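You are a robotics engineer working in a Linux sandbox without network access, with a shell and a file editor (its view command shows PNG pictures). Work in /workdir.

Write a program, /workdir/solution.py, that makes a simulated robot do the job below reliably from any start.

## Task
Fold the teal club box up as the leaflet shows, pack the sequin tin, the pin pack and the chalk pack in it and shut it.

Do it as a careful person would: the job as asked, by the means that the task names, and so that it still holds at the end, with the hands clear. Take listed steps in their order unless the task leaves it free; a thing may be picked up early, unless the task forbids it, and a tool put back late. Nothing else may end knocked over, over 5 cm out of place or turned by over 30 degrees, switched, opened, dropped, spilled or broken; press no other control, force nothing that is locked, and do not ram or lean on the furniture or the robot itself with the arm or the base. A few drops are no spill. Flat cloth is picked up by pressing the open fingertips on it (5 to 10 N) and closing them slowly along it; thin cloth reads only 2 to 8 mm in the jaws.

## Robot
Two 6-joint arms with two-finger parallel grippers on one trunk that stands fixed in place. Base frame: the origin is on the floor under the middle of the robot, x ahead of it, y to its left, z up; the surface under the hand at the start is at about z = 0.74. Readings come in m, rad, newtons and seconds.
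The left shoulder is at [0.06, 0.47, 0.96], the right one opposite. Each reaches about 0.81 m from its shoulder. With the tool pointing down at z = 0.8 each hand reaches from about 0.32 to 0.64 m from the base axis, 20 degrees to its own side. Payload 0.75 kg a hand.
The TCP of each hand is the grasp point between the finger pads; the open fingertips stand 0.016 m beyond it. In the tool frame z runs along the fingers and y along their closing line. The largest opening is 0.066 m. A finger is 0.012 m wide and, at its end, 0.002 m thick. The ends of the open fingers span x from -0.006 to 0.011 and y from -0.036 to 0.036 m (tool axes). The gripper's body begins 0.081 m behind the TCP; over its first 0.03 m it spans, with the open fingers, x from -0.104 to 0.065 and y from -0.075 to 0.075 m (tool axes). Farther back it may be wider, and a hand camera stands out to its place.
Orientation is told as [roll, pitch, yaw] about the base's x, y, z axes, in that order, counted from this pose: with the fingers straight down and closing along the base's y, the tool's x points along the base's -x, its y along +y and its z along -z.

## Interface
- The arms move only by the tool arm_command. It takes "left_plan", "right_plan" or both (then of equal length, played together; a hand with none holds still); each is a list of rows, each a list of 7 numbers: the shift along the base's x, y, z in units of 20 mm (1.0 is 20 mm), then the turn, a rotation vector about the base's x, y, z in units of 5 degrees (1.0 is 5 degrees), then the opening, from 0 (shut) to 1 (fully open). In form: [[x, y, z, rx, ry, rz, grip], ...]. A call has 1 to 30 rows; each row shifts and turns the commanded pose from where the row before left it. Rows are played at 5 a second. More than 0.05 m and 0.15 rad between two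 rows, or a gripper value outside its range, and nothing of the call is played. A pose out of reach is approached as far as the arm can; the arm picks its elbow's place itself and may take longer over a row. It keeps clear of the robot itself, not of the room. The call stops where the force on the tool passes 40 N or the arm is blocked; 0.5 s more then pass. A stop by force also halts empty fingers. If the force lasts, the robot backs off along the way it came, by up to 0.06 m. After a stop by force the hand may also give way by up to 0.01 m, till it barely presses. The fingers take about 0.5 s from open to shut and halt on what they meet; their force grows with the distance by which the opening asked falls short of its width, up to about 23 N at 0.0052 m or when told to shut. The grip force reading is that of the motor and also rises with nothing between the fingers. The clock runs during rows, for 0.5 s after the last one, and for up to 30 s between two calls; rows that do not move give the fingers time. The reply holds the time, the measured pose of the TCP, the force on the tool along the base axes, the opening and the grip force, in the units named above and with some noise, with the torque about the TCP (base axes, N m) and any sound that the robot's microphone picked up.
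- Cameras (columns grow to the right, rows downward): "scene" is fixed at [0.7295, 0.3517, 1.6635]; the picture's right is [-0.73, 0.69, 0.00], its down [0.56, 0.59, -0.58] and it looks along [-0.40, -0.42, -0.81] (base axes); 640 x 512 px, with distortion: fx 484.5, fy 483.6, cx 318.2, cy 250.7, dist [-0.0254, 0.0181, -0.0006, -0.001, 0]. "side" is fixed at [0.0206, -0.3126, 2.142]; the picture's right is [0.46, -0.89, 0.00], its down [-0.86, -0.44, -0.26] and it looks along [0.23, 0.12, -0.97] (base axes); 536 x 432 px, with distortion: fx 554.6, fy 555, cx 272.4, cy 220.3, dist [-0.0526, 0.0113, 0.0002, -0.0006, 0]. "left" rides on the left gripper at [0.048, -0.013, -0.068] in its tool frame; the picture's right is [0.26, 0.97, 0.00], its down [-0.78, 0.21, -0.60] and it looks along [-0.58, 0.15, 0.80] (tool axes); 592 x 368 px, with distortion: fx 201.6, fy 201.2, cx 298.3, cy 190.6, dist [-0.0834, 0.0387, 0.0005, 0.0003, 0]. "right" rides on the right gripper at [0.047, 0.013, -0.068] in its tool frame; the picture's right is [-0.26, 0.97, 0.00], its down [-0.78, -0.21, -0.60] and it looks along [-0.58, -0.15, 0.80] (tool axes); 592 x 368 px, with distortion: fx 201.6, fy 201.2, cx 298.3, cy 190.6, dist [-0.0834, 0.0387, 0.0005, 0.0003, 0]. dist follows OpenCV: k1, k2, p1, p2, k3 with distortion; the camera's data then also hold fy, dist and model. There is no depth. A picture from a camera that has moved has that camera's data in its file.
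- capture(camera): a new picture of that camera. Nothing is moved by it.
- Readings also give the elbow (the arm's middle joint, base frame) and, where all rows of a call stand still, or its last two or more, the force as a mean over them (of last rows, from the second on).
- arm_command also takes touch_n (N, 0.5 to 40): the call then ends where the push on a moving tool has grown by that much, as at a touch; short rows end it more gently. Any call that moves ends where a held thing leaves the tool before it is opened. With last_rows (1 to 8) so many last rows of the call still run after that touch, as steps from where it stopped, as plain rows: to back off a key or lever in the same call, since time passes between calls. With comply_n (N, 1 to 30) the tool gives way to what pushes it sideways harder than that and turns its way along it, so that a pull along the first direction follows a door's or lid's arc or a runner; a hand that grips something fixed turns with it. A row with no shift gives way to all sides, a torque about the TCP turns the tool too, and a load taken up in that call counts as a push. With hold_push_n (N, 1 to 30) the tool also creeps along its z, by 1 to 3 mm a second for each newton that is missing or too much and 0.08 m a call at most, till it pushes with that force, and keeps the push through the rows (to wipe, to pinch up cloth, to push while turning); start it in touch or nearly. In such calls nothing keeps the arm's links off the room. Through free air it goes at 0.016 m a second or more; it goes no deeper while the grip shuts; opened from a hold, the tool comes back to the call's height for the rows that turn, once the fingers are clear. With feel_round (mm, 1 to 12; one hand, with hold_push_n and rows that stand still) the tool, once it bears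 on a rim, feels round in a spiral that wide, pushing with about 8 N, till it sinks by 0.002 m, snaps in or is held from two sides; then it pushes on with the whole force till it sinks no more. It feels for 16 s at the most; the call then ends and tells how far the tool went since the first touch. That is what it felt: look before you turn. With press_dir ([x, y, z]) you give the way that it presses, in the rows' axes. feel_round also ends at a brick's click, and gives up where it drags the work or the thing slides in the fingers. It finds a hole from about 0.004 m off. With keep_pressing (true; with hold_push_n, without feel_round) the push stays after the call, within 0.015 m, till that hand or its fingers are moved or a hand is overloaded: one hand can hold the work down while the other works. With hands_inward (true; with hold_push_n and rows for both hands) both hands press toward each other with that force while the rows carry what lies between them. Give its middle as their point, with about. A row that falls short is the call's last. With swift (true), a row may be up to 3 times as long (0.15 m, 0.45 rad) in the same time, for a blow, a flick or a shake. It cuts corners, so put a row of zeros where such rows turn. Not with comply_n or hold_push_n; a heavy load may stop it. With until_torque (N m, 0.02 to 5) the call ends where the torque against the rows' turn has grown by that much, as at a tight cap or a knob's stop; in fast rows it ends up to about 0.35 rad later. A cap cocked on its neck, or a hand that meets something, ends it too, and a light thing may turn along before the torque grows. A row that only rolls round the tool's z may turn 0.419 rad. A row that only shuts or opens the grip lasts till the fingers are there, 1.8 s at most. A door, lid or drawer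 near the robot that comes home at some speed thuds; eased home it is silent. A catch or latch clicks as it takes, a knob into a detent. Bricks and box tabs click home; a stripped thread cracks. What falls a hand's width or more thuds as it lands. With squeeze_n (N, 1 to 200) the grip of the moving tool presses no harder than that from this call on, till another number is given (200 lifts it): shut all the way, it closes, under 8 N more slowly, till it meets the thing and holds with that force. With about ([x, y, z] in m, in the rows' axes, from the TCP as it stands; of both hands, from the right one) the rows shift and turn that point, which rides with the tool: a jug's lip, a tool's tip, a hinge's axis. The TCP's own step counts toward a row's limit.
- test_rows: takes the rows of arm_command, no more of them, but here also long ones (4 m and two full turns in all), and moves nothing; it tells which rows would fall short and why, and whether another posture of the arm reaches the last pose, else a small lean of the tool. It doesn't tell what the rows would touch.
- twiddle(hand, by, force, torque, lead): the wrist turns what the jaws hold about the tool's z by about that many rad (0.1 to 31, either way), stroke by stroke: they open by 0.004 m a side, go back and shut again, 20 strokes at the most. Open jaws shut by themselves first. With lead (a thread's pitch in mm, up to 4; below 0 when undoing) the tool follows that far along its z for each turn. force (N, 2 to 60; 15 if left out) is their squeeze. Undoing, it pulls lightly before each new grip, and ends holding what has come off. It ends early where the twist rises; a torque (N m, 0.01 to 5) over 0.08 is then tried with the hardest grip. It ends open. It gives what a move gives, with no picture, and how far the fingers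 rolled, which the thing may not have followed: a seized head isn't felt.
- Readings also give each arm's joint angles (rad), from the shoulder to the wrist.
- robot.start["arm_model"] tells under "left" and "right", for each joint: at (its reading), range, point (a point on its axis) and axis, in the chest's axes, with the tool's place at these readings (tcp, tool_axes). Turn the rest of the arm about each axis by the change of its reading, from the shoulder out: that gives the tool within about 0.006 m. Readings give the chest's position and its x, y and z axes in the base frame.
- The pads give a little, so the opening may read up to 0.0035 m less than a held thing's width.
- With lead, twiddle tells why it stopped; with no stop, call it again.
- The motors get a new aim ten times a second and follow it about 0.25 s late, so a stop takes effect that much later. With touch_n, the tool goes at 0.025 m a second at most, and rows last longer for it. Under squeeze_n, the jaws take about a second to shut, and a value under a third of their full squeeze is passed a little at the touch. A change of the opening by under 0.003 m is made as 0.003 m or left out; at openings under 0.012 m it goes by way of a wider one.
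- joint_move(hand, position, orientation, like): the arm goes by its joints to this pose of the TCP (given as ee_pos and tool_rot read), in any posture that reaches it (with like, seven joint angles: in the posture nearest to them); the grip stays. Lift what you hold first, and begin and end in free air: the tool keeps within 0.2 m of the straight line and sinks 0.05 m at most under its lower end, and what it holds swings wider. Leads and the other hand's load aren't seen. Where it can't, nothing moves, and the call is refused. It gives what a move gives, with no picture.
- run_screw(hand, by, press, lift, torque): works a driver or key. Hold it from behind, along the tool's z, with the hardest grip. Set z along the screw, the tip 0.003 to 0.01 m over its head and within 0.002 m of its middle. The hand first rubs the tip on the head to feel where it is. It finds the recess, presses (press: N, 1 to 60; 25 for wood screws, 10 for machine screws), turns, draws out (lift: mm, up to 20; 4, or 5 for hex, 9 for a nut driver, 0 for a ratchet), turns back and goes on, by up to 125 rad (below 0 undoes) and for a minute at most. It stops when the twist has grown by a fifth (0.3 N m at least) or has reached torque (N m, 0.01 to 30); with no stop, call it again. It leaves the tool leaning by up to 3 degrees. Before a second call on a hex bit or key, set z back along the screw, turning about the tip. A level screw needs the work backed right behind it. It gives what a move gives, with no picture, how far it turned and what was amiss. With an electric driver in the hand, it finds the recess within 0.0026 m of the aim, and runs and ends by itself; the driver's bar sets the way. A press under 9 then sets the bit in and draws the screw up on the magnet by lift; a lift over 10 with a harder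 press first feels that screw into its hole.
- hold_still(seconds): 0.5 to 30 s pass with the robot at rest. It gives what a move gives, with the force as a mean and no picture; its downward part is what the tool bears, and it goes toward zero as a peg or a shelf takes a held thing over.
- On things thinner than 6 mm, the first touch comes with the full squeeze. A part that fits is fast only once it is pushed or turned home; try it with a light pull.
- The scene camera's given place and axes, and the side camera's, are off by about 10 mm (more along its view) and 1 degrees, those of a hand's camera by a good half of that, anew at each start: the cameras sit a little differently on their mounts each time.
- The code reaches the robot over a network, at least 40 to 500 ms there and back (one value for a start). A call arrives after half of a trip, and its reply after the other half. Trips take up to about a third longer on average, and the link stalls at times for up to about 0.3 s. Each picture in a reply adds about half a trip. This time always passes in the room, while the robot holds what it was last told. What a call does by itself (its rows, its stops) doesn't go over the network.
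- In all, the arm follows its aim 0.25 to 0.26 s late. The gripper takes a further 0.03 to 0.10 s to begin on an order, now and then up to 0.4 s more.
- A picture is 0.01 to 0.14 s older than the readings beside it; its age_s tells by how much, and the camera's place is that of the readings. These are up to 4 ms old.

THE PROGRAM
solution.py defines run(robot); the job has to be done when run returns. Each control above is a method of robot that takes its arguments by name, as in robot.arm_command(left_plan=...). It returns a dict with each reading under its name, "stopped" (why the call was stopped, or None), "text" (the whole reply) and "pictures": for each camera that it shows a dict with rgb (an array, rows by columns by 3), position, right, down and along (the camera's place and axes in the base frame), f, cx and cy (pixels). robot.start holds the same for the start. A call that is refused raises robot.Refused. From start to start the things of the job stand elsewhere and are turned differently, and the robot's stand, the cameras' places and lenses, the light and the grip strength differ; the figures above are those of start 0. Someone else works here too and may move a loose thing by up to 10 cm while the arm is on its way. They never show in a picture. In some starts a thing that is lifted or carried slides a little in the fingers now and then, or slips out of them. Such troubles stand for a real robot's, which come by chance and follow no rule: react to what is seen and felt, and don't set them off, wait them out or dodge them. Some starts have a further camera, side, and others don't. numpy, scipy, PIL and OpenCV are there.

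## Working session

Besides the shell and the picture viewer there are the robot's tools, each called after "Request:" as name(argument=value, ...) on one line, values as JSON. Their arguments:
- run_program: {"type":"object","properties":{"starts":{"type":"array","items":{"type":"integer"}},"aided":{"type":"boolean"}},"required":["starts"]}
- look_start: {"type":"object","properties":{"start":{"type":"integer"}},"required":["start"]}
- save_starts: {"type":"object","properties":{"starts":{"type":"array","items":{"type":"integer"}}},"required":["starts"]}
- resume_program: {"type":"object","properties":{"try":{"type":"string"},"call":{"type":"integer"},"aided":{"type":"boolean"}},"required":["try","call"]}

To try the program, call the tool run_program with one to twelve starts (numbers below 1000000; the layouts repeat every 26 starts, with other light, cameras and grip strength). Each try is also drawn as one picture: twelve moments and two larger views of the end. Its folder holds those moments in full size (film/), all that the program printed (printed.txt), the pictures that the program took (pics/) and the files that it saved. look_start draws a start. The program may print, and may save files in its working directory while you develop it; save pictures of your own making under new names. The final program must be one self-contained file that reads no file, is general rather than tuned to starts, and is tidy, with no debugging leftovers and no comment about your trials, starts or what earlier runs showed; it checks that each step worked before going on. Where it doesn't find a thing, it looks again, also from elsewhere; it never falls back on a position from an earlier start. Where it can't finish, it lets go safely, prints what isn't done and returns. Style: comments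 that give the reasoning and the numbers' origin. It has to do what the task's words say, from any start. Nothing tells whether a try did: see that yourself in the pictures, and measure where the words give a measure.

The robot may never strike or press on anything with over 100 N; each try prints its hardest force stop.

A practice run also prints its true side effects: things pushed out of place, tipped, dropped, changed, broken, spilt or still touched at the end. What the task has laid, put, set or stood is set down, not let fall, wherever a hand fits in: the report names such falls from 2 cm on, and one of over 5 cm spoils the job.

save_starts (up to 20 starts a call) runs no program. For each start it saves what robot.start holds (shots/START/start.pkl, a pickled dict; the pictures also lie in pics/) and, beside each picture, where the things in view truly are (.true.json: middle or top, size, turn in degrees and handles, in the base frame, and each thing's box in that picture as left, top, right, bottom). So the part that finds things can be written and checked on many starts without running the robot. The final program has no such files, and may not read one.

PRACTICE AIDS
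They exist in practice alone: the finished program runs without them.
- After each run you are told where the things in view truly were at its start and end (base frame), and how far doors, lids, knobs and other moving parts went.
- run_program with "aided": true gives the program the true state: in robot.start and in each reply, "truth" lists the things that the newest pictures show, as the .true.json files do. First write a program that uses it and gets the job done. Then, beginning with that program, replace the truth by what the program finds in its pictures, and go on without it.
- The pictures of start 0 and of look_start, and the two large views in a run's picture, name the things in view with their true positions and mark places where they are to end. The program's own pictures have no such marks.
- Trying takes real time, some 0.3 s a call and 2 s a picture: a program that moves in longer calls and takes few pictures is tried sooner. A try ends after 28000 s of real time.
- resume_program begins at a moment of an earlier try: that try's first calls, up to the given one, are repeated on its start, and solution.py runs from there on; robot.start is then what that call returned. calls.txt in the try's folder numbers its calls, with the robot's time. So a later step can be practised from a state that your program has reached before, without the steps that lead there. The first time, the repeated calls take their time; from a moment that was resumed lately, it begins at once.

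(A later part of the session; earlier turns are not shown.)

```bash
cd /workdir/dev; cat d_see.py
```

```text
# ---------------------------------------------------------------- seeing

# Pictures are laid flat on a map of the table top: rows along x, columns along y.
CELL, MAP_CORNER, MAP_SHAPE = .002, vec(.05, -.76), (400, 700)
MAP_POINTS = np.dstack([np.moveaxis(np.indices(MAP_SHAPE), 0, -1) * CELL + MAP_CORNER, np.full(MAP_SHAPE, TABLE)])
TEAL = .15      # (green - red) / (green + red) is about 0.4 on the card, lit or shaded, and below 0 on the wood
LINE = 20       # by so much at least a cut rim is redder than the card beside it
WOOD = vec(1.18, 1, .74)    # the table's red, green and blue to an average camera; the colour limits hold for that one


class View:
    """A picture and where it was taken from."""

    def __init__(self, picture, arms, carrier=None):
        self.focus, self.centre = vec(picture['f'], picture.get('fy', picture['f'])), vec(picture['cx'], picture['cy'])
        self.lens = vec(*picture.get('dist', [0] * 5))
        self.place, self.axes, self.carrier = vec(*picture['position']), camera_axes(picture), carrier
        if carrier:
            tool = self.axes @ carrier.camera[1].T
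            self.reading = carrier.solve(self.place - tool @ carrier.camera[0], tool)
            self.correct(carrier.zero, carrier.mount)
        self.rgb = self.balanced(cv2.GaussianBlur(np.float32(picture['rgb']), (0, 0), .6))
        red, green, blue = np.moveaxis(self.rgb, -1, 0)
        self.redness, self.teal = red - green, (green - red) / (green + red + 20)
        self.hsv, self.free = cv2.cvtColor(self.rgb, cv2.COLOR_RGB2HSV), self.past(arms)
        # 1 on the card, -1 on wood (yellowish, or burnt out), and 0 on whatever else may be hiding the card.
        wood = ((red - blue) / (red + blue + 20) > .13) | (red > 200)
        self.evidence = np.float32(np.where(self.teal > TEAL, 1, -1. * wood * self.free))
        # A cut rim is a thin brown line with teal on both sides.
        disc = cv2.getStructuringElement(cv2.MORPH_ELLIPSE, (9, 9))
        self.lines = cv2.morphologyEx(red, cv2.MORPH_TOPHAT, disc) * (cv2.morphologyEx(self.teal, cv2.MORPH_CLOSE, disc) > TEAL)

    def balanced(self, rgb):
        """The picture without the camera's colour cast, as measured on the table. Burnt-out parts stay as they are."""
        spots = self.pixels(MAP_POINTS[100:270:4, 80:560:4].reshape(-1, 3)).T[::-1]
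        colours = np.array([map_coordinates(layer, spots, order=0) for layer in np.moveaxis(rgb, -1, 0)]).T
        wood = colours[(colours[:, 0] > colours[:, 2] * 1.1) & (colours[:, 1] > 70) & (colours.max(1) < 245)]
        if len(wood) < 200:
            return rgb
        gains = np.float32(WOOD / np.median(wood / wood[:, 1:2], axis=0))
        return np.where(rgb.max(-1, keepdims=True) < 250, np.minimum(rgb * gains, 255), rgb)

    def ignore(self, corners):
        """Leaves out the part of the picture that a thing with these corners covers."""
        if ((corners - self.place) @ self.axes[:, 2]).min() > .01:
            cover = cv2.fillConvexPoly(np.zeros_like(self.free), cv2.convexHull(np.int32(self.pixels(corners))), 1)
            for layer in self.free, self.evidence, self.lines:
                layer[cv2.dilate(cover, np.ones((5, 5))) > 0] = 0

    def correct(self, zero, mount):
        """Places a hand's camera by these errors of the joint readings and of its mount."""
        place, axes = self.carrier.pose(self.reading + zero)
        self.place = place + axes @ (self.carrier.camera[0] + mount[:3])
        self.axes = axes @ spin(mount[3:]) @ self.carrier.camera[1]

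    def pixels(self, points):
        """Column and row of the points; what is behind the camera or far outside its view lands off the picture."""
        local = (points - self.place) @ self.axes
        x, y = np.moveaxis(local[..., :2] / np.maximum(local[..., 2:], 1e-6), -1, 0)
        k1, k2, p1, p2, k3 = self.lens
        r2 = np.minimum(x * x + y * y, 2 * np.sum((self.centre / self.focus) ** 2))
        scale = 1 + r2 * (k1 + r2 * (k2 + r2 * k3)) + 2 * np.clip(p1 * y + p2 * x, -.01, .01)
        return np.clip(np.stack([x * scale + p2 * r2, y * scale + p1 * r2], -1) * self.focus + self.centre, -9e3, 9e3)

    def past(self, arms):
        """Which pixels look past the arms. The balls are widened, since they don't cover every corner."""
        height, width = self.teal.shape
        grid = np.float32(np.indices((height // 4, width // 4))[::-1].reshape(2, -1).T * 4 + 1.5)
        matrix = np.r_[np.c_[np.diag(self.focus), self.centre], [[0, 0, 1]]]
        rays = unit(np.c_[cv2.undistortPoints(grid[:, None], matrix, self.lens)[:, 0], np.ones(len(grid))]) @ self.axes.T
        hidden = np.zeros(len(grid), bool)
        for arm in arms:
            own = arm is self.carrier
            balls, radii = arm.balls(arm.q, arm.opening) - self.place, BALL_RADII + (.003 if own else .02)
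            counts = FINGERS if own else norm(balls, axis=1) > radii
            hidden |= (rays @ balls[counts].T > np.sqrt(np.maximum(np.sum(balls ** 2, 1) - radii ** 2, 0))[counts]).any(1)
        return cv2.resize(np.uint8(~hidden).reshape(height // 4, -1), (width, height), interpolation=cv2.INTER_NEAREST)

    def resolves(self, points):
        """Which points of the table are seen closely enough to tell an item: 10 mm make 3 pixels or more on them."""
        rays = points - self.place
        return self.focus[0] * -rays[..., 2] / np.sum(rays ** 2, -1) > 300

    def shows(self, points, box):
        """Whether all the points are seen, closely and past everything that is known of."""
        return (map_coordinates(self.free, self.pixels(points).T[::-1], order=0).all() and self.resolves(points).all()
                and box.depth(self.place, points).min() > 1)

    @cached_property
    def wooden(self):
        return cv2.inRange(self.hsv, (22, .17, 60), (55, .6, 256)) > 0

    @cached_property
    def flat_evidence(self):
        return self.laid_flat(self.evidence)

    def laid_flat(self, layer, height=0.):
        return cv2.remap(np.float32(layer), np.float32(self.pixels(MAP_POINTS + UP * height)), None, cv2.INTER_LINEAR)

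    def shadow(self, solids, shrink=1):
        """The part of the map that the solids (each a set of corners) cover as seen from here."""
        cover = np.zeros(np.array(MAP_SHAPE) // shrink, np.uint8)
        for corners in solids:
            rays = corners - self.place
            spots = self.place[:2] + rays[:, :2] * (self.place[2] - TABLE) / np.maximum(-rays[:, 2:], .02)
            cells = ((spots - MAP_CORNER) / CELL - (shrink - 1) / 2) / shrink
            cv2.fillConvexPoly(cover, cv2.convexHull(np.int32(cells[:, ::-1] * 16)), 1, shift=4)
        return cover


def locate(views, box, yaws):
    """The box turned to one of the yaws and shifted to where its outline best covers the teal in the pictures."""
    shrink, reach, best = 3, 50, (-np.inf, box)
    maps = [np.pad(cv2.blur(view.flat_evidence, (3, 3))[1::shrink, 1::shrink], reach) for view in views]
    for yaw in yaws:
        turned = box.changed({'yaw': yaw})
        fits = sum(cv2.matchTemplate(flat, np.float32(view.shadow(turned.solids(), shrink)), cv2.TM_CCORR)
                   for view, flat in zip(views, maps))
        if fits.max() > best[0]:
            x, y = box.pose[:2] + (np.array(np.unravel_index(fits.argmax(), fits.shape)) - reach) * CELL * shrink
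            best = fits.max(), turned.changed({'x': x, 'y': y})
    return best[1]


def rim_samples():
    """Points every 5 mm round each panel: place, outward direction, whether the rim is cut there, and the panel's number."""
    for number, (name, outline) in enumerate(OUTLINES.items()):
        creases = [panel[1:3] for other, panel in PANELS.items() if name in (other, panel[0]) and other != 'base']
        for first, last in zip(outline, np.roll(outline, -1, 0)):
            count = int(norm(last - first) / .005)
            for share in (np.arange(count) + .5) / count:
                point, along = first + (last - first) * share, unit(last - first)
                cut = all(abs((point / MM - spot) @ away) > 3 for spot, away in creases)
                yield *point, 0, along[1], -along[0], 0, cut, number


RIMS = np.array(list(rim_samples()))
RIM_PANELS = RIMS[:, 7].astype(int)


class Edges:
    """Points on the box's rims that a view shows, each with the direction across the rim in the picture.
    Those of the outline have the table behind them; the others are cut rims in front of another panel."""

    def __init__(self, view, box):
        self.view, self.panels, self.local = view, RIM_PANELS, RIMS[:, :3]
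        axes = box.stacks[0][RIM_PANELS]
        points, out, normal = self.points(box), (axes @ RIMS[:, 3:6, None])[..., 0], axes[..., 2]
        rays = unit(points - view.place)
        across = unit(np.cross(np.cross(out, normal), rays))
        across *= np.where(np.sum(across * out, 1) > 0, 1, -1)[:, None]
        face, facing = np.sign(np.sum(across * normal, 1)) * CARD / 2, -np.sum(rays * out, 1) * RIMS[:, 6]
        near, far, within = box.depth(view.place, np.concatenate(
            [points + normal * face[:, None] + across * gap * MM for gap in (.6, 5, -6)])).reshape(3, -1)
        self.outline = np.isinf(near) & np.isinf(far)
        # The teal ends short of the outline where a brown cut face is turned to the camera.
        self.local = self.local + UP * (face * self.outline * np.where(facing > 0, -1, 1))[:, None]
        points = self.points(box)
        self.pixels = view.pixels(points)
        self.millimetre = view.pixels(points + across * MM) - self.pixels
        self.across = unit(self.millimetre)
        free = map_coordinates(view.free, self.pixels.T[::-1], order=0) > 0
        self.keep(free & (within < 9) & (self.outline | (facing > .4) & (np.minimum(near, far) > 1.02) & (far < 9)))

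    def points(self, box):
        axes, shifts = (stack[self.panels] for stack in box.stacks)
        return (axes @ self.local[..., None])[..., 0] + shifts

    def keep(self, which):
        for field in 'panels', 'local', 'outline', 'pixels', 'millimetre', 'across':
            setattr(self, field, getattr(self, field)[which])

    def profiles(self, layer, offsets):
        spots = self.pixels[:, None] + self.across[:, None] * offsets[:, None]
        return map_coordinates(layer, np.moveaxis(spots, -1, 0)[::-1], order=1, cval=np.nan)

    def snap(self, reach):
        """Moves each point onto the picture's edge within so many pixels and drops those that find none."""
        offsets = np.arange(-reach - 2, reach + 2.1, .5)
        teal, red, lines = (self.profiles(layer, offsets) for layer in (self.view.teal, self.view.redness, self.view.lines))
        step = (red[:, 6:-2] - red[:, 2:-6]) / (np.ptp(red, axis=1)[:, None] + 10) * (teal[:, :-8] > TEAL) * (teal[:, 8:] < .03)
        strength = np.nan_to_num(np.where(self.outline[:, None], step / .2, lines[:, 4:-4] / LINE))
        strength *= np.exp(-.5 * (offsets[4:-4] / reach) ** 2)
        first = strength.argmax(1)
        weights = np.where(self.outline[:, None], np.diff(red), lines[:, 1:] + lines[:, :-1])
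        weights = np.take_along_axis(np.nan_to_num(weights), first[:, None] + np.arange(1, 7), 1) ** 2 + 1e-9
        self.pixels = self.pixels + self.across * (offsets[first] + weights @ np.arange(.75, 3.5, .5) / weights.sum(1))[:, None]
        self.sought = self.panels
        self.keep(strength.max(1) > 1)
        return self

    def contradicted(self):
        """For each point of the outline, whether there is teal 6 mm outside it, or wood inside it for more than a rim's width."""
        outside, inside, deeper = (map_coordinates(self.view.evidence, (self.pixels + self.millimetre * gap).T[::-1], order=0)
                                   for gap in (6, -6, -12))
        return ((outside > 0) | (inside < 0) & (deeper < 0))[self.outline]

    def misses(self, box):
        return np.sum((self.view.pixels(self.points(box)) - self.pixels) * self.across, 1)


def adjusted(misses, first, doubt, tolerance, usual=None):
    """The values that best do away with the misses (pixels), none too far from the usual by the measure of its doubt.
    A miss of more than the tolerance counts less and less."""
    usual, values = first if usual is None else usual, np.array(first, float)
    for _ in range(4):
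        miss = misses(values)
        slopes = np.column_stack([(misses(values + nudge) - miss) * 1e3 for nudge in np.diag(doubt) * 1e-3])
        # Neighbouring points share their errors, so each counts as if it were good to 1.5 pixels only.
        weighted = slopes.T / (1 + (miss / tolerance) ** 2) / 1.5 ** 2
        values -= doubt * np.linalg.solve(weighted @ slopes + np.eye(len(doubt)), weighted @ miss + (values - usual) / doubt)
    return values


# The readings' errors (standard deviations): the six joints, then the place and the turn of the hand's camera.
ARM_DOUBT = np.r_[rad([.9, .4, .4, 2.6, 2, 2.6]), [.004] * 3, [rad(.5)] * 3]
POSE, POSE_DOUBT = ('x', 'y', 'yaw'), vec(.03, .03, 8)


def calibrate(views, box):
    """Finds both arms' errors and the flat blank's pose from many pictures of its outline."""
    arms, matches = list({view.carrier: 0 for view in views}), []

    def misses(values, matches):
        blank = box.changed(dict(zip(POSE, values)))
        for edges in matches:
            edges.view.correct(*values[3:].reshape(-1, 2, 6)[arms.index(edges.view.carrier)])
        return np.concatenate([edges.misses(blank) for edges in matches])

    usual, doubt = np.r_[box.pose, np.zeros(12 * len(arms))], np.r_[POSE_DOUBT, np.tile(ARM_DOUBT, len(arms))]
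    for view in views:
        # Each picture is first matched on its own, so that no wrong match can lead the others astray.
        values = np.r_[locate([view], box, box.pose[2] + steps(-12, 12, 3)).pose, usual[3:]]
        for reach in 16, 10, 6, 3:
            edges = Edges(view, box.changed(dict(zip(POSE, values)))).snap(reach)
            values = adjusted(lambda values: misses(values, [edges]), values, doubt, reach / 4, usual)
        close = np.sum(np.abs(misses(values, [edges])) < .7)
        log('view', view.carrier.name, len(edges.sought), len(edges.panels), close)
        if close > max(40, len(edges.sought) * .5):
            matches.append(edges)
    values = usual
    for tolerance in 8, 2:
        values = adjusted(lambda values: misses(values, matches), values, doubt, tolerance, usual)
    for reach in 4, 2.5:
        for view in views:
            view.correct(*values[3:].reshape(-1, 2, 6)[arms.index(view.carrier)])
        matches = [Edges(view, box.changed(dict(zip(POSE, values)))).snap(reach) for view in views]
        values = adjusted(lambda values: misses(values, matches), values, doubt, reach / 4, usual)
    good = [edges.view.carrier for edges in matches
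            if np.sum(np.abs(misses(values, [edges])) < 1) > max(40, len(edges.sought) * .5)]
    log('calibrated', [(len(e.sought), int(np.sum(np.abs(misses(values, [e])) < 1))) for e in matches], np.median(np.abs(misses(values, matches))))
    if min(map(good.count, arms)) < 5:
        return None
    for arm, (zero, mount) in zip(arms, values[3:].reshape(-1, 2, 6)):
        arm.goal, arm.zero, arm.mount = Path(arm.goal.q + zero - arm.zero, arm.goal.opening), zero, mount
    return box.changed(dict(zip(POSE, values)))


def agreement(views, box):
    """How well the box explains the pictures: the teal that it covers less the wood, in map cells, and the brown lines
    under its cut rims."""
    total = 0
    for view in views:
        edges = Edges(view, box)
        edges.keep(~edges.outline)
        lines = np.nan_to_num(edges.profiles(view.lines, vec(-1, 0, 1))).max(1)
        total += cv2.mean(view.flat_evidence * view.shadow(box.solids()))[0] * np.prod(MAP_SHAPE)
        total += 12 * np.sum(np.minimum(lines / LINE / 2, 1) - .4)
    return total


def refined(views, box, creases, reaches):
    """The box with its pose and those creases matched to the pictures' edges, and for each panel the number of points
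    that should be seen and of those that are."""
    keys = [*POSE, *creases]
    values = usual = vec(*(box.state[key] for key in keys))
    doubt = np.r_[POSE_DOUBT, [5.] * len(creases)]

    def misses(values):
        trial = box.changed(dict(zip(keys, values)))
        return np.concatenate([edges.misses(trial) for edges in matches])

    for reach in reaches:
        matches = [Edges(view, box).snap(reach) for view in views]
        values = adjusted(misses, values, doubt, reach / 3, usual)
        box = box.changed(dict(zip(keys, values)))
    sought, found = (np.concatenate([getattr(edges, field) for edges in matches]) for field in ('sought', 'panels'))
    return box, *(np.bincount(panels, minlength=len(PANELS)) for panels in (sought, found[np.abs(misses(values)) < 1.5]))


SPRUNG = {'front': 52, 'top': 52, 'inner': 54}      # the rolled front wall, where its tabs have not held it
# Creases in a row make up for one another's errors, so they are also tried together. The back wall is creased before
# the lid is, so it is the one that stands further up.
TOGETHER = {'inner': [{'front': front, 'top': share, 'inner': share} for front, share in product(range(0, 91, 10), repeat=2)],
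            'lid': [{'back': back, 'lid': lid} for back in range(0, 91, 6) for lid in range(0, back + 1, 10)]}


def recognise(views, box, outcomes, turn=12):
    """Finds the box anew, and tells which share of its rims is where it should be. The outcomes are the crease angles that
    the last work may have left. Every angle is tried for those creases and for any whose panel doesn't match; the others
    are only refined, or left lying flat."""
    def merit(changes):
        # A panel that is seen edge-on hides well in front of other card, so an unlikely angle needs strong evidence.
        offs = vec(*(min(abs(angle - guess.state[crease]) for guess in guesses) for crease, angle in changes.items()))
        return agreement(views, box.changed(changes)) - np.sum(np.minimum(offs, 20) + 3 * np.maximum(offs - 25, 0))

    guesses = [box] + [box.changed(outcome) for outcome in outcomes if outcome]
    box = max((locate(views, rest, box.pose[2] + steps(-turn, turn, 3)) for guess in guesses for rest in guess.rests()),
              key=lambda guess: agreement(views, guess))
    loose = set().union(*outcomes)
    for attempt in range(3):
        box, *_ = refined(views, box, [], (6, 4))
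        for crease, trials in TOGETHER.items():
            if crease in loose and (attempt or crease == 'lid'):
                box = box.changed(max([{name: box.state[name] for name in trials[0]}, *trials], key=merit))
        for crease in sorted(loose, key=list(PANELS).index):
            box = box.changed(max([{crease: angle} for angle in (box.state[crease], *steps(*RANGES[crease], 4))], key=merit))
        box, sought, found = refined(views, box, [name for name in PANELS if box.state[name]], (5, 3, 2.5))
        box = box.changed({name: np.clip(box.state[name], *RANGES[name]) * (abs(box.state[name]) > 3) for name in PANELS})
        poor = [name for name, lacking in zip(PANELS, found < sought * .6 - 5) if lacking]
        loose = {name for panel in poor for name in (panel, PANELS[panel][0])} - {'base', None}
        log('fit', found.sum(), sought.sum(), {n: (f, s) for n, f, s in zip(PANELS, found.tolist(), sought.tolist()) if n in poor})
        if not loose:
            break
    return box, found.sum() / max(sought.sum(), 100)


def possible_outcomes(expected, earlier):
    """What a piece of work may have left: the expected angles, the earlier ones, or one of its known mishaps."""
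    outcomes = [expected, {crease: earlier.state[crease] for crease in expected}]
    if 'inner' in expected:
        outcomes.append(expected | SPRUNG)
    if min(expected.values(), default=0) < 0:
        # The ears of a side wall that has gone a little too far are left bent well outward.
        outcomes.append({crease: -40 if angle < 0 else angle for crease, angle in expected.items()})
    return outcomes


# Each item's top has a white label in a coloured frame. Measured from pictures: the sizes of both (mm), the frame's
# range of hue (degrees, counted on past 360), and its least saturation and brightness as multiples of the wood's.
LOOKS = {'sequin tin': ((35, 26), (30, 13), (240, 318), .38, .3), 'pin pack': ((62, 42), (53, 21), (35, 66), 1.38, .45),
         'chalk pack': ((70, 36), (59, 20), (318, 376), .38, .4)}
REACHABLE = (MAP_POINTS[..., 0] < .66) & (MAP_POINTS[..., 1] < .56)


def square(half, cell):
    """The x, y of a square grid's points."""
    return np.moveaxis(np.mgrid[-half:half + 1, -half:half + 1], 0, -1) * cell


def pattern(name, yaw, cell):
    """Weights that sum to 1 over an item's coloured frame and to -0.5 both over its label and round it."""
    frame, label = (vec(*size) * MM for size in LOOKS[name][:2])
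    local = np.abs(square(round(.048 / cell), cell) @ about(2, rad(yaw))[:2, :2])
    wide, frame, label = (np.clip((size / 2 - local).min(-1) / cell + .5, 0, 1) for size in (frame + .016, frame, label))
    return np.float32(sum(weight * part / part.sum() for weight, part in ((1, frame - label), (-.5, label), (-.5, wide - frame))))


def best_match(name, coloured, points, yaws, where=1):
    """How well, where and how turned an item's pattern best fits a map of its colour, which was taken at the points."""
    fits = np.array([cv2.filter2D(coloured, -1, pattern(name, yaw, norm(points[0, 1] - points[0, 0]))) * where for yaw in yaws])
    turn, row, column = np.unravel_index(fits.argmax(), fits.shape)
    return fits.max(), (*points[row, column, :2], yaws[turn])


def spot(view, name, box):
    """How well the best match for an item in a picture fits (1 at most), and the item there."""
    (low, high), pale, dark = LOOKS[name][2:]
    hue, saturation, brightness = np.moveaxis(view.hsv, -1, 0)
    # Where the picture shows next to no wood, that of an average picture stands in for it.
    wood = np.median(np.r_[view.hsv[view.wooden], [[38, .4, 170]] * 2000], axis=0)
    coloured = np.float32(((hue - low) % 360 < high - low) & (saturation > pale * wood[1]) & (brightness > dark * wood[2]))
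    height = SIZES[name][2] * MM
    flat = view.laid_flat(coloured, height)
    if flat.sum() < 30:
        return 0, None
    _, (x, y, yaw) = best_match(name, flat, MAP_POINTS, steps(0, 165, 15), REACHABLE & view.resolves(MAP_POINTS))
    floor = TABLE + CARD * (box.distance(vec(x, y, TABLE + CARD)) < .002)
    points = np.dstack([square(60, MM) + (x, y), np.full((121, 121), floor + height)])
    flat = cv2.remap(coloured, np.float32(view.pixels(points)), None, cv2.INTER_LINEAR)
    fit, pose = best_match(name, flat, points, yaw + steps(-14, 14, 1), np.abs(square(60, 1)).max(-1) < 12)
    return fit, Item(name, pose, floor)
```

```bash
cd /workdir/dev; cat f_watch.py; cat data.py; ls ../runs | tail -14; grep -n -i "chalk" ../runs/088_start1080/printed.txt | cut -c1-220 | tail -60
```

```text
# ---------------------------------------------------------------- looking

SIGHT = unit(vec(-.22, 0, 1))       # in tool axes, the middle of what a hand's camera sees beyond the fingertips


class Watcher(Hands):

    def __init__(self, robot):
        super().__init__(robot)
        self.wood, self.sought_from = np.zeros(MAP_SHAPE, bool), []
        self.seen = None        # the box as it was last seen
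        self.doubted = None     # the box as it was believed to be when a picture last seemed to contradict that

    def view(self, camera):
        reply = self.robot.capture(camera=camera)
        keep(self, reply, camera)
        return View(reply['pictures'][camera], self.arms.values(), self.arms.get(camera))

    def fixed_views(self):
        return [self.view(camera) for camera in ('scene', 'side') if camera in self.robot.start['pictures']]

    def view_from(self, arm, posture):
        self.go(arm, posture, FULL_OPENING)
        return self.view(arm.name)

    def outlooks(self, arm, targets, distances, tilts):
        """Easy postures in free air from which the hand's camera looks at one of the targets."""
        lines = [-UP] + [leaning(level(heading), tilt) for tilt in tilts for heading in range(0, 360, 30)]
        turns = np.array([tool_axes(line, level(roll)) for line in lines for roll in range(0, 360, 30)])
        axes = turns @ tool_axes(SIGHT, vec(0, 1, 0)).T
        q = np.concatenate([arm.solve(target - turns[..., 2] * distance - axes @ arm.camera[0], axes)
                            for target in targets for distance in distances])
        q = q[(joint_room(q) > .25) & (np.abs(q[:, 3]) < 1.2) & (np.abs(q[:, 5]) < 2.2)]
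        return q[self.clearance(arm, Path(q, FULL_OPENING)) > .05]

    def varied_views(self, arm, targets, count):
        """Pictures of the targets from postures that are as unlike each other as can be."""
        q, chosen, weights = self.outlooks(arm, targets, [.29], [28]), [self.home(arm)], vec(2, 2, 2, 1, 1.5, .6)
        for _ in range(min(count, len(q))):
            chosen.append(q[cdist(q * weights, chosen * weights).min(1).argmax()])
        return [self.view_from(arm, posture) for posture in sorted(chosen[1:], key=lambda posture: posture[5])]

    def face(self, arm, points, unlike=(), distances=(.24, .30, .36)):
        """Takes a hand to where its camera shows the most of the points, and large, and returns the camera's place.
        It keeps to its own side, and away from the places in unlike."""
        middle = (points.min(0) + points.max(0)) / 2
        q = np.r_[self.outlooks(arm, [middle], distances, (20, 35, 50)), [self.home(arm)]]
        place, axes = arm.pose(q)
        place = place + axes @ arm.camera[0]
        rays = unit(points - place[:, None]) @ axes
        x, y, z = np.moveaxis(rays @ arm.camera[1], -1, 0)
        fingers = (arm.balls(q[0], FULL_OPENING)[FINGERS] - place[0]) @ axes[0]
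        hidden = (rays @ fingers.T > np.sqrt(np.sum(fingers ** 2, 1) - (BALL_RADII[FINGERS] + .004) ** 2)).any(-1)
        # The picture reaches 1.45 to the sides and 0.9 up and down (tangents).
        shown = (np.abs(x) < 1.35 * z) & (np.abs(y) < .83 * z) & ~hidden
        merit = shown.mean(1) ** 2 * np.sqrt(np.abs(place - middle)[:, 2]) / norm(place - middle, axis=1)
        merit -= .03 * norm(q - arm.q, axis=1) + 8 * np.maximum(.09 - place[:, 1] * -arm.mirror[1] - middle[1] * arm.mirror[1], 0)
        for other in unlike:
            merit -= 8 * np.maximum(.16 - norm(place - other, axis=1), 0)
        self.go(arm, q[merit.argmax()], FULL_OPENING)
        return place[merit.argmax()]

    def look(self, expected={}, arms=None):
        """Finds the box and its creases anew from two pictures, or from more if they don't agree with one another."""
        arms = arms or sorted(self.arms.values(), key=lambda arm: norm(arm.tip() - self.box.middle))
        self.let_go(*arms)
        places, box = [], self.box
        for turn in 12, 45, 180:
            # The base and the panels that were worked on count most.
            points = np.concatenate([box.changed(expected).corners(name) for name in [*PANELS, *['base', *expected] * 3]])
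            views = []
            for arm in arms:
                places.append(self.face(arm, points, places[-2:]))
                views += [self.view(arm.name)] * (arms[0] is arms[1])
            views = views or [self.view(arm.name) for arm in arms]
            box, share = recognise(self.past_items(views), box, possible_outcomes(expected, self.seen), turn)
            looked(self, box, share, expected)
            if share > .62:
                self.box, self.seen, self.twin = box, box, None
                return self.notice(views)
        raise Trouble('the box is not to be recognised')

    def past_items(self, views):
        for view, item in product(views, self.items.values()):
            view.ignore(item.corners())
        return views

    def confirm(self, arm):
        """Makes sure, just before a hand touches the box, that it is still where it was seen. If a good look has found it
        unmoved since the last alarm, then the next one is false as well: some panel's angle is a little off."""
        view = self.view(arm.name)
        if arm.load is not None:
            view.ignore(arm.point(arm.q, arm.load))
        wrong = Edges(*self.past_items([view]), self.box).contradicted()
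        log('confirm', wrong.sum(), len(wrong))
        if wrong.sum() > len(wrong) * .3 + 4:
            if self.doubted and norm(self.doubted.middle - self.box.middle) < .008:
                self.doubted = None
            else:
                self.doubted = self.box
                raise Trouble('the box has been moved')

    def notice(self, views):
        """Takes note of the items and the bare wood in the pictures. An item that is missing at its place is forgotten."""
        for name in SIZES:
            fit, item = max((spot(view, name, self.box) for view in views), key=lambda match: match[0])
            known = self.items.get(name)
            if fit > (.3 if known and item and known.offset(item) < .015 else .38):
                self.items[name] = item
                noticed(self, item, fit)
            elif known and any(view.shows(known.top_rim(), self.box) for view in views):
                log('lost', name, fit)
                del self.items[name]
        self.note_wood(views)

    def note_wood(self, views):
        for view in views:
            self.wood |= (view.laid_flat(view.wooden) > .5) & view.resolves(MAP_POINTS)

    def search(self, name):
        """The item as last seen. If it isn't known, each hand looks over its half of the table, then at whatever looks
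        like it to the fixed cameras, and then patch by patch at what it has not yet had in view."""
        half = np.array(list(product(steps(.22, .62, .08), steps(-.64, 0, .08), [TABLE + .02])))
        unseen = {arm: (half * arm.mirror)[half[:, 1] * arm.mirror[1] < .5] for arm in self.arms.values()}
        for attempt, arm in product(range(7), self.arms.values()):
            if name in self.items:
                break
            self.let_go()
            area = unseen[arm]
            if attempt in (1, 6):
                self.park()
                fit, guess = max((spot(view, name, self.box) for view in self.fixed_views()), key=lambda match: match[0])
                area = guess.corners() if fit > .15 and guess.pose[1] * arm.mirror[1] < .05 else []
            elif attempt and len(area):
                near = cdist(area, area) < .17
                patch = near[near.sum(1).argmax()]
                area, unseen[arm] = area[patch], area[~patch]
            if len(area):
                self.sought_from.append(self.face(arm, area, self.sought_from[-4:], (.24, .30, .36, .42)))
                view = self.view(arm.name)
                self.notice([view])
                self.park(arm)
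                unseen[arm] = unseen[arm][[not view.shows(point + square(1, .03).reshape(-1, 2) @ np.eye(2, 3), self.box)
                                           for point in unseen[arm]]]
        if name not in self.items:
            raise Trouble(f'the {name} was not found')
        return self.items[name]

    def bare(self, spots, item):
        """Which spots have nothing but wood, or this item, within 45 mm. Specks of up to 6 mm are the pictures' grain."""
        wood = cv2.medianBlur(np.uint8(self.wood | (item.distance(MAP_POINTS) < .015)), 3)
        room = cv2.distanceTransform(wood, cv2.DIST_L2, 5) * CELL
        return map_coordinates(room, ((spots[:, :2] - MAP_CORNER) / CELL).T, order=0) > .045

    def survey(self):
        """Finds the flat blank, roughly with the fixed cameras, and then calibrates both arms on it. If it has been moved
        meanwhile, the pictures don't belong together."""
        def roughly():
            self.park()
            return locate(self.fixed_views(), Box({'x': .42, 'y': -.05, 'yaw': 0}), range(-180, 180, 5))

        for _ in range(3):
            blank, views = roughly(), []
            log('rough', blank.pose * [1e3, 1e3, 1])
            for arm in self.arms.values():
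                views += self.varied_views(arm, [blank.at('base', 0, y) for y in (-70, 60, 190)], 8)
                self.park(arm)
            if norm(roughly().at('lid', 0, 130) - blank.at('lid', 0, 130)) < .018:
                self.box = calibrate(views, blank)
            if self.box:
                self.note_wood(views)
                return self.look()
        raise Trouble('the flat box was not found')
exec(open('/workdir/dev/off.py').read())
def records(run):
    out=[]
    with open('/workdir/runs/%s/views.pkl'%run,'rb') as f:
        while True:
            try: out.append(pickle.load(f))
            except EOFError: return out
def arms_of(r):
    A={}
    for n,d in r['arms'].items(): A[n]=Arm.__new__(Arm); vars(A[n]).update(d)
    return A
def view_of(r,A=None):
    A=A or arms_of(r); p=dict(r['picture']); p['rgb']=cv2.imdecode(p['rgb'],1); v=View(p,A.values(),A.get(r['camera'])); v.raw=p['rgb']; return v
def draw(v,box=None,items=(),scale=1,color=(255,0,0)):
    im=cv2.resize(v.raw,None,fx=scale,fy=scale,interpolation=cv2.INTER_CUBIC)
    if box:
        for e,c in (Edges(v,box),color),(Edges(v,box).snap(2.5),(0,0,255)):
            for p in e.pixels: cv2.circle(im,tuple(np.int32(((p+.5)*scale-.5)*16)),14,c,-1,cv2.LINE_AA,4)
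    for it in items:
        for p in v.pixels(it.corners()): cv2.circle(im,tuple(np.int32(((p+.5)*scale-.5)*16)),16,(0,0,255),-1,cv2.LINE_AA,4)
    return im
def sheet(tiles,cols,name='/tmp/m.jpg'):
    tiles=list(tiles)+[tiles[0]*0]*(-len(tiles)%cols); cv2.imwrite(name,np.vstack([np.hstack(tiles[i:i+cols]) for i in range(0,len(tiles),cols)])[...,::-1],[1,90])
def events(run,kinds):
    R=records(run)
    for i,r in enumerate(R):
        if r['kind'] in kinds: yield r,[x for x in R[i-(2 if r['kind'] in('look','search') else 1):i]]
086_start1054
087_start1054
088_start1069
088_start1072
088_start1073
088_start1074
088_start1075
088_start1076
088_start1077
088_start1078
088_start1079
088_start1080
088_start1081
088_start1082
1:Looking again, since the chalk pack is not where it was seen.
2:Looking again, since the chalk pack is not where it was seen.
3:Looking again, since the chalk pack is not where it was seen.
```

```bash
cd /workdir/dev; cat x_dbg.py; ls ../runs/088_start1080; grep -n "chalk" ../runs/088_start1080/log.txt | cut -c1-200 | tail -60
```

```text
import builtins, pickle, time, os, sys
from scipy.optimize import least_squares
_f = open('out.txt', 'w')
np.set_printoptions(precision=1, suppress=True, linewidth=220)
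def log(*a, **k): builtins.print(*[round(float(x), 2) if isinstance(x, float) else x for x in a], **k, file=_f, flush=True)
def odd(r): return [l[:200] for l in r['text'].split('\n') if not l.startswith(('stops so', 'left_', 'right_', 'chest', 'time', 'left joints', 'right joints'))] or ''
NAMES = {n: n for n in PANELS if n != 'base'} | {'front': 'front wall', 'top': 'wall top', 'inner': 'inner wall', 'back': 'back wall', 'flap': 'lid flap', 'left wing': 'left lid wing', 'right wing': 'right lid wing'}
TRUTH = {}
def truth(r):
    TRUTH.update({t['name'].replace('teal club box ', ''): t for t in r.get('truth') or []}); return TRUTH
def true_box(r):
    T = truth(r)
    if 'teal club box' not in T: return None
    b = T['teal club box']; now = {t['name'].replace('teal club box ', '') for t in r.get('truth') or []}
    st = {n: T[m]['now'] for n, m in NAMES.items() if m in T} | {'x': b['centre'][0], 'y': b['centre'][1], 'yaw': b['yaw']}
    use = [n for n in NAMES if NAMES[n] in now and PANELS[n][0] == 'base']
    if use:
        def res(x):
            B = Box(st | dict(zip(('x', 'y', 'yaw'), x)))
            return np.concatenate([(B.at(n, *PANELS[n][1]) - T[NAMES[n]]['pivot'])[:2] for n in use] + [x[:2] - b['centre'][:2], [(x[2] - b['yaw']) * .001]])
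        st |= dict(zip(('x', 'y', 'yaw'), least_squares(res, [st['x'], st['y'], st['yaw']], x_scale=[.001, .001, 1]).x))
    return Box(st)
def say(rig, tag, arm, names=(), last=[None]):
    finger = getattr(arm, 'finger', 0); arm = getattr(arm, 'arm', arm)
    T = truth(rig.reply); B = true_box(rig.reply) or rig.box; g = arm.goal; tip = pad(finger, g.opening[-1]); loc = lambda p: (p - B.middle) @ B.axes * 1000 + [0, 0, 1.5]
    c = lambda v: ' '.join('%.1f' % x for x in v); now = vec(B.state['x'] * 1000, B.state['y'] * 1000, B.state['yaw'], T.get('teal club box', {}).get('tilt', 0))
    moved = last[0] is None or np.abs(now - last[0]).max() > 1.4
    if moved: last[0] = now
    log(tag, '%.0fs' % rig.reply['time_s'], arm.name[0], 'tip', c(loc(arm.tip(finger))), '| miss', c(loc(arm.point(arm.q, pad(finger, arm.opening))) - loc(arm.point(g.q[-1], tip))), '| F', ' '.join('%.0f' % x for x in arm.force @ B.axes), '|', c([B.state[n] for n in names]), *(['| box', c(now)] if moved else []), *odd(rig.reply))
class Counted:
    def __init__(self, robot, n=0): self._r, self.n, self.start, self.Refused = robot, n, robot.start, robot.Refused
    def __getattr__(self, k):
        f = getattr(self._r, k)
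        def call(**a): self.n += 1; return f(**a)
        return call
class _P(pickle.Pickler):
    def persistent_id(self, o):
        if isinstance(o, type) and globals().get(o.__name__) is o and o.__module__ == __name__: return o.__name__
        if isinstance(o, Counted): return 'robot'
class _U(pickle.Unpickler):
    def persistent_load(self, k): return self.robot if k == 'robot' else globals()[k]
def mark(job, name):
    reply, job.reply = job.reply, None
    with open(name + '.ckpt', 'wb') as f: _P(f).dump((job.robot.n, TRUTH, job))
    job.reply = reply; log('=== mark', name, 'call', job.robot.n, '%.0fs' % reply['time_s'])
def restore(robot, run, name):
    u = _U(open('/workdir/runs/%s/%s.ckpt' % (run, name), 'rb')); u.robot = Counted(robot); u.robot.n, T, job = u.load(); TRUTH.update(T); job.take(robot.start); return job
SHOWN = []
def keep(job, reply, camera):
    truth(reply); SHOWN.extend(reply.get('truth') or []); p = dict(reply['pictures'][camera]); p['rgb'] = cv2.imencode('.png', p['rgb'])[1]
    with open('views.pkl', 'ab') as f: pickle.dump(dict(kind='view', camera=camera, n=getattr(job.robot, 'n', 0), t=job.reply['time_s'], picture=p, truth=reply.get('truth'), arms={n: dict(vars(a)) | {'goal': None} for n, a in job.arms.items()}, box=job.box and job.box.state, items={n: (i.pose, i.floor) for n, i in job.items.items()}), f)
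def short(k): return ''.join(w[0] for w in k.split()) if ' ' in k else k
def stopped(rig):
    if rig.reply['stopped'] or 'out of reach' in rig.reply['text']: log('STOP call', rig.robot.n, (rig.reply['stopped'] or str(odd(rig.reply)))[:130])
def looked(job, box, share, expected, last={}):
    T = {t['name'].replace('teal club box ', ''): t for t in SHOWN}; B = true_box({'truth': list(SHOWN)}) if 'teal club box' in T else None; SHOWN.clear()
    tr = {n: T[m]['now'] for n, m in NAMES.items() if m in T}
    log('box c%d %.0fs q%.0f' % (job.robot.n, job.reply['time_s'], share * 100), '%.0f %.0f %.1f' % (*box.pose[:2] * 1e3, box.pose[2]), *(['(%.0f %.0f %.1f)' % tuple(B.change_to(box.pose) * [1e3, 1e3, 1])] if B else []),
        'ROCKED' * bool(box.rocked), ' '.join('%s %.0f' % (short(k), box.state[k]) + ('/%.0f' % tr[k] if abs(tr.get(k, box.state[k]) - box.state[k]) > 3 else '') for k in PANELS if k in expected or abs(last.get(k, 0) - box.state[k]) > 5 or abs(tr.get(k, box.state[k]) - box.state[k]) > 6))
    last.update(box.state)
    with open('views.pkl', 'ab') as f: pickle.dump(dict(kind='look', before=job.box.state, expected=expected, true=(B or box).state | tr, found=box.state), f)
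def noticed(job, item, fit, last={}):
    t = TRUTH.get(item.name)
    if item.name not in last or last[item.name].offset(item) > .005: log('item', item.name[:3], '%.0f' % (fit * 100), item.pose * [1e3, 1e3, 1], *([(item.pose - [*t['centre'][:2], t['yaw']]) * [1e3, 1e3, 1], t['tilt']] if t else []))
    last[item.name] = item
def resume(robot, run, name, changes={}, look=True):
    job = restore(robot, run, name); job.holds.clear(); B = true_box(robot.start)
    for arm in job.arms.values(): arm.aim, arm.aim_doubt, arm.goal, arm.trim = (arm.read_place, arm.read_axes), vec(1, 1), Path(arm.q, arm.opening), np.zeros(6)
    job.box = job.box.changed(changes)
    if look: job.look()
    return job
def queued():
    lines = open('/workdir/dev/queue.txt').read().split('\n'); open('/workdir/dev/queue.txt', 'w').write('\n'.join(lines[1:])); log('Q', lines[0]); return eval(lines[0])
back.ckpt
calls.txt
cleared.ckpt
ears.ckpt
film
film.png
front.ckpt
out.txt
packed.ckpt
pics
printed.txt
sides.ckpt
solution.py
surveyed.ckpt
views.pkl
wings.ckptgrep: ../runs/088_start1080/log.txt: No such file or directory
```

```bash
cd /workdir/dev; grep -n -A70 "mark wings" ../runs/088_start1080/out.txt | cut -c1-200
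```

```text
226:=== mark wings call 760 2024s
227-confirm 0 14
228-hold 2046s r tip 42.2 -7.6 2.6 | miss -1.1 1.4 -0.4 | F 0 1 20 |  | box 414.0 -123.6 6.3 0.0
229-fit 592 626 {}
230-box c772 2055s q95 414 -134 5.1 (1 -13 -3.5)  rfe 82/90
231-confirm 1 43
232-move 2074s r tip -83.4 26.3 22.8 | miss 1.0 -2.4 -2.1 | F -1 -4 1 |  | box 398.0 1.8 3.4 0.0
233-fit 483 531 {}
234-box c784 2085s q91 401 -6 2.0 (0 17 -0.4)  rfe 80/90
235-grip sequin tin 48.8 8.8 2108s r tip -90.3 -401.3 3.4 | miss -2.4 -1.2 -1.5 | F -1 -0 4 | 
236-confirm 0 18
237-down 2123s r tip -35.7 13.2 8.3 | miss -0.4 -1.0 0.3 | F -1 -0 1 | 
238-item seq 84 [358.  14.   0.] [ 4. -7. -3.] 0
239-fit 485 534 {}
240-box c815 2137s q91 401 -6 2.0 (3 -9 -1.4)  rfe 79/90
241-grip pin pack 41.2 7.1 2154s r tip -44.0 -509.4 3.1 | miss -1.5 -0.1 -1.9 | F 1 0 3 | 
242-confirm 0 96
243-down 2174s r tip 35.4 17.0 9.0 | miss -0.5 0.5 1.0 | F -1 -1 -0 | 
244-item pin 74 [432.  21.   3.] [  5.  -9. 180.] 0
245-fit 466 532 {}
246-box c843 2192s q88 401 -6 2.1 (3 -9 -1.3)  rfe 80/90
247-grip chalk pack 35.5 8.1 2211s l tip 75.2 321.4 1.9 | miss -2.9 2.1 -3.1 | F -1 0 3 | 
248-confirm 0 19
249-down 2234s l tip 3.2 -36.1 6.4 | miss 1.0 1.0 -1.6 | F 0 -0 1 | 
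250-item cha 89 [401. -34.   2.] [ 3. -9. -1.] 0
251-fit 465 531 {}
252-box c871 2248s q88 401 -6 2.0 (3 -9 -1.4)  rfe 79/90
253-=== mark packed call 871 2248s
254-pair 2 8 1.21 left 0.21 1.0 122.87
255-stop 2258s r tip -1.4 -100.6 32.2 | miss -1.6 -2.1 -1.3 | F -2 -2 2 | 
256-confirm 0 124
257-sweep 2270s l tip 5.1 161.9 145.7 | miss -1.1 -1.0 3.6 | F -0 1 -2 | 38.0 8.5 69.9
258-sweep 2274s l tip 1.4 76.6 141.3 | miss -3.1 -1.3 0.4 | F -1 2 -0 | 81.5 12.2 69.9
259-sweep 2277s l tip 0.9 29.8 102.6 | miss -2.0 -0.3 0.6 | F -1 2 3 | 90.5 39.5 69.9
260-sweep 2279s l tip -0.4 14.5 77.4 | miss -3.3 -0.8 -1.7 | F -0 2 3 | 90.5 65.1 69.9
261-fit 401 464 {'right side': (15, 34)}
262-fit 402 460 {'right side': (15, 34)}
263-fit 363 392 {'right side': (14, 33)}
264-box c886 2294s q93 401 -7 1.8 (3 -9 -1.3)  back 91 lid 65 flap 67 rfe 84/90 lw 84/91
265-take 2304s r tip -0.6 -94.8 82.5 | miss -1.7 0.7 -1.1 | F 2 1 -0 | 
266-stop 2319s l tip 4.2 81.8 43.6 | miss -0.1 0.7 0.1 | F -1 2 -0 | 
267-tuck 2322s r tip 0.0 -69.5 75.7 | miss -1.5 -0.7 2.0 | F -3 -5 2 | 
268-tuck 2324s r tip 0.2 -72.5 52.4 | miss -2.1 1.9 0.5 | F 2 2 -1 | 
269-fit 471 499 {}
270-box c903 2345s q94 402 -6 1.0 (4 -8 -1.3)  back 89 lid 92/95 flap 86
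271-fit 426 470 {'right side': (42, 79)}
272-fit 480 515 {}
273-box c912 2376s q93 400 -6 1.2 (2 -8 -1.1)  back 89 lid 93 flap 86
274-DONE cpu 182.23 wall 3303.91
```

```bash
cd /workdir/dev; sed -n 1,75p ../runs/088_start1080/out.txt | cut -c1-200
```

```text
rough [378. -86.  35.]
view left 148 73 59
view left 121 58 47
view left 143 103 52
view left 131 105 91
view left 133 63 20
view left 168 101 89
view left 151 113 103
view left 172 161 140
view right 206 162 145
view right 210 187 155
view right 167 146 135
view right 163 112 101
view right 192 98 45
view right 141 129 120
view right 132 125 103
view right 155 107 92
calibrated [(153, 126), (122, 48), (159, 128), (130, 91), (186, 131), (168, 93), (149, 99), (171, 155), (206, 152), (209, 155), (166, 145), (163, 99), (204, 168), (142, 122), (132, 97), (145, 98)] 0.3
fit 349 379 {}
box c49 114s q92 382 -104 34.1 (0 -8 -1.2)  
item seq 63 [ 334. -400.   64.] [ -5.  -7. 178.] 0
left [ 0.  -0.1 -0.2  2.6 -3.1 -1.2] [ 2.6  5.9 -6.9] [ 0.2  0.  -0. ]
right [-0.4 -0.2  0.4 -2.5  1.3 -2.1] [-6.4 -0.1  0.7] [ 0.4 -0.5 -0.1]
=== mark surveyed call 49 114s
item cha 42 [291. 265. 122.] [  7.   8. 180.] 0
item pin 78 [ 385. -509.  160.] [ -8.  -9. 178.] 0
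item pin 47 [ 385. -505.  163.] [ -8.  -5. 181.] 0
item cha 69 [290. 253. 121.] [  6.  -4. 179.] 0
item pin 78 [ 385. -509.  161.] [ -8.  -9. 179.] 0
item cha 40 [293. 261. 122.] [  9.   4. 180.] 0
item cha 80 [294. 249. 121.] [ 10.  -8. 179.] 0
item cha 42 [291. 265. 121.] [  7.   8. 179.] 0
item cha 81 [291. 252. 120.] [  7.  -5. 178.] 0
SETBACK the chalk pack is not where it was seen
fit 357 380 {}
box c166 374s q94 383 -104 34.2 (1 -8 -1.2)  
item cha 40 [292. 262. 122.] [  8.   5. 180.] 0
item cha 79 [293. 249. 121.] [  9.  -8. 179.] 0
item cha 42 [290. 265. 122.] [  6.   8. 180.] 0
item cha 41 [292. 261. 121.] [  8.   4. 179.] 0
SETBACK the chalk pack is not where it was seen
fit 361 380 {}
box c268 588s q95 383 -104 34.1 (1 -8 -1.3)  
item cha 39 [297. 254. 118.] [ 13.  -3. 176.] 0
item cha 76 [293. 249. 121.] [  9.  -8. 179.] 0
item cha 42 [292. 262. 121.] [  8.   5. 179.] 0
item cha 80 [293. 249. 122.] [  9.  -8. 180.] 0
SETBACK the chalk pack is not where it was seen
fit 356 380 {}
box c330 714s q94 383 -104 34.1 (1 -8 -1.3)  
grip chalk pack 35.5 7.9 741s l tip 126.1 339.6 3.2 | miss -1.0 1.7 -1.7 | F 1 1 2 |  | box 382.2 -96.3 35.2 0.0
down 754s l tip 308.6 303.5 5.0 | miss -0.9 0.2 -0.0 | F -1 0 -0 | 
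item cha 88 [456. 327.  30.] [  9.  -8. 179.] 0
fit 356 381 {}
box c359 772s q93 383 -104 34.1 (1 -8 -1.2)  
=== mark cleared call 359 772s
slide 27 24 1.86
confirm 1 51
move 791s r tip -22.0 -107.4 2.6 | miss -2.4 0.4 -0.4 | F 3 -2 14 |  | box 408.8 -60.6 -2.2 0.0
move 791s l tip 79.8 148.1 3.0 | miss -0.8 -0.8 0.1 | F -6 -1 16 | 
fit 446 477 {}
box c371 802s q94 411 -68 -3.6 (2 -8 -1.4)  
slide 27 27 2.0
confirm 1 97
move 818s r tip -12.8 -114.1 2.8 | miss 0.3 -2.2 -0.2 | F 5 -3 12 |  | box 411.3 -58.0 -6.8 0.0
move 818s l tip 7.4 153.6 2.7 | miss -4.2 -3.4 -0.3 | F -8 -2 17 | 
fit 370 387 {}
box c383 825s q96 414 -66 -8.2 (2 -8 -1.3)  
pair 2 976 0.11 right 0.48 0.73 18.21
confirm 0 37
hold 847s l tip -42.3 -55.2 2.4 | miss 0.6 1.6 -0.6 | F -1 2 21 | 
touch 857s r tip 135.6 -65.7 0.9 | miss -0.8 0.1 0.9 | F 14 -2 4 | 
lift 862s r tip 123.3 -65.3 33.9 | miss -2.4 -0.1 1.8 | F 15 -1 8 | 
dwell 891s r tip 58.9 -63.4 21.1 | miss 0.6 0.5 2.4 | F 4 -1 10 | 148.7
fit 413 434 {}
```

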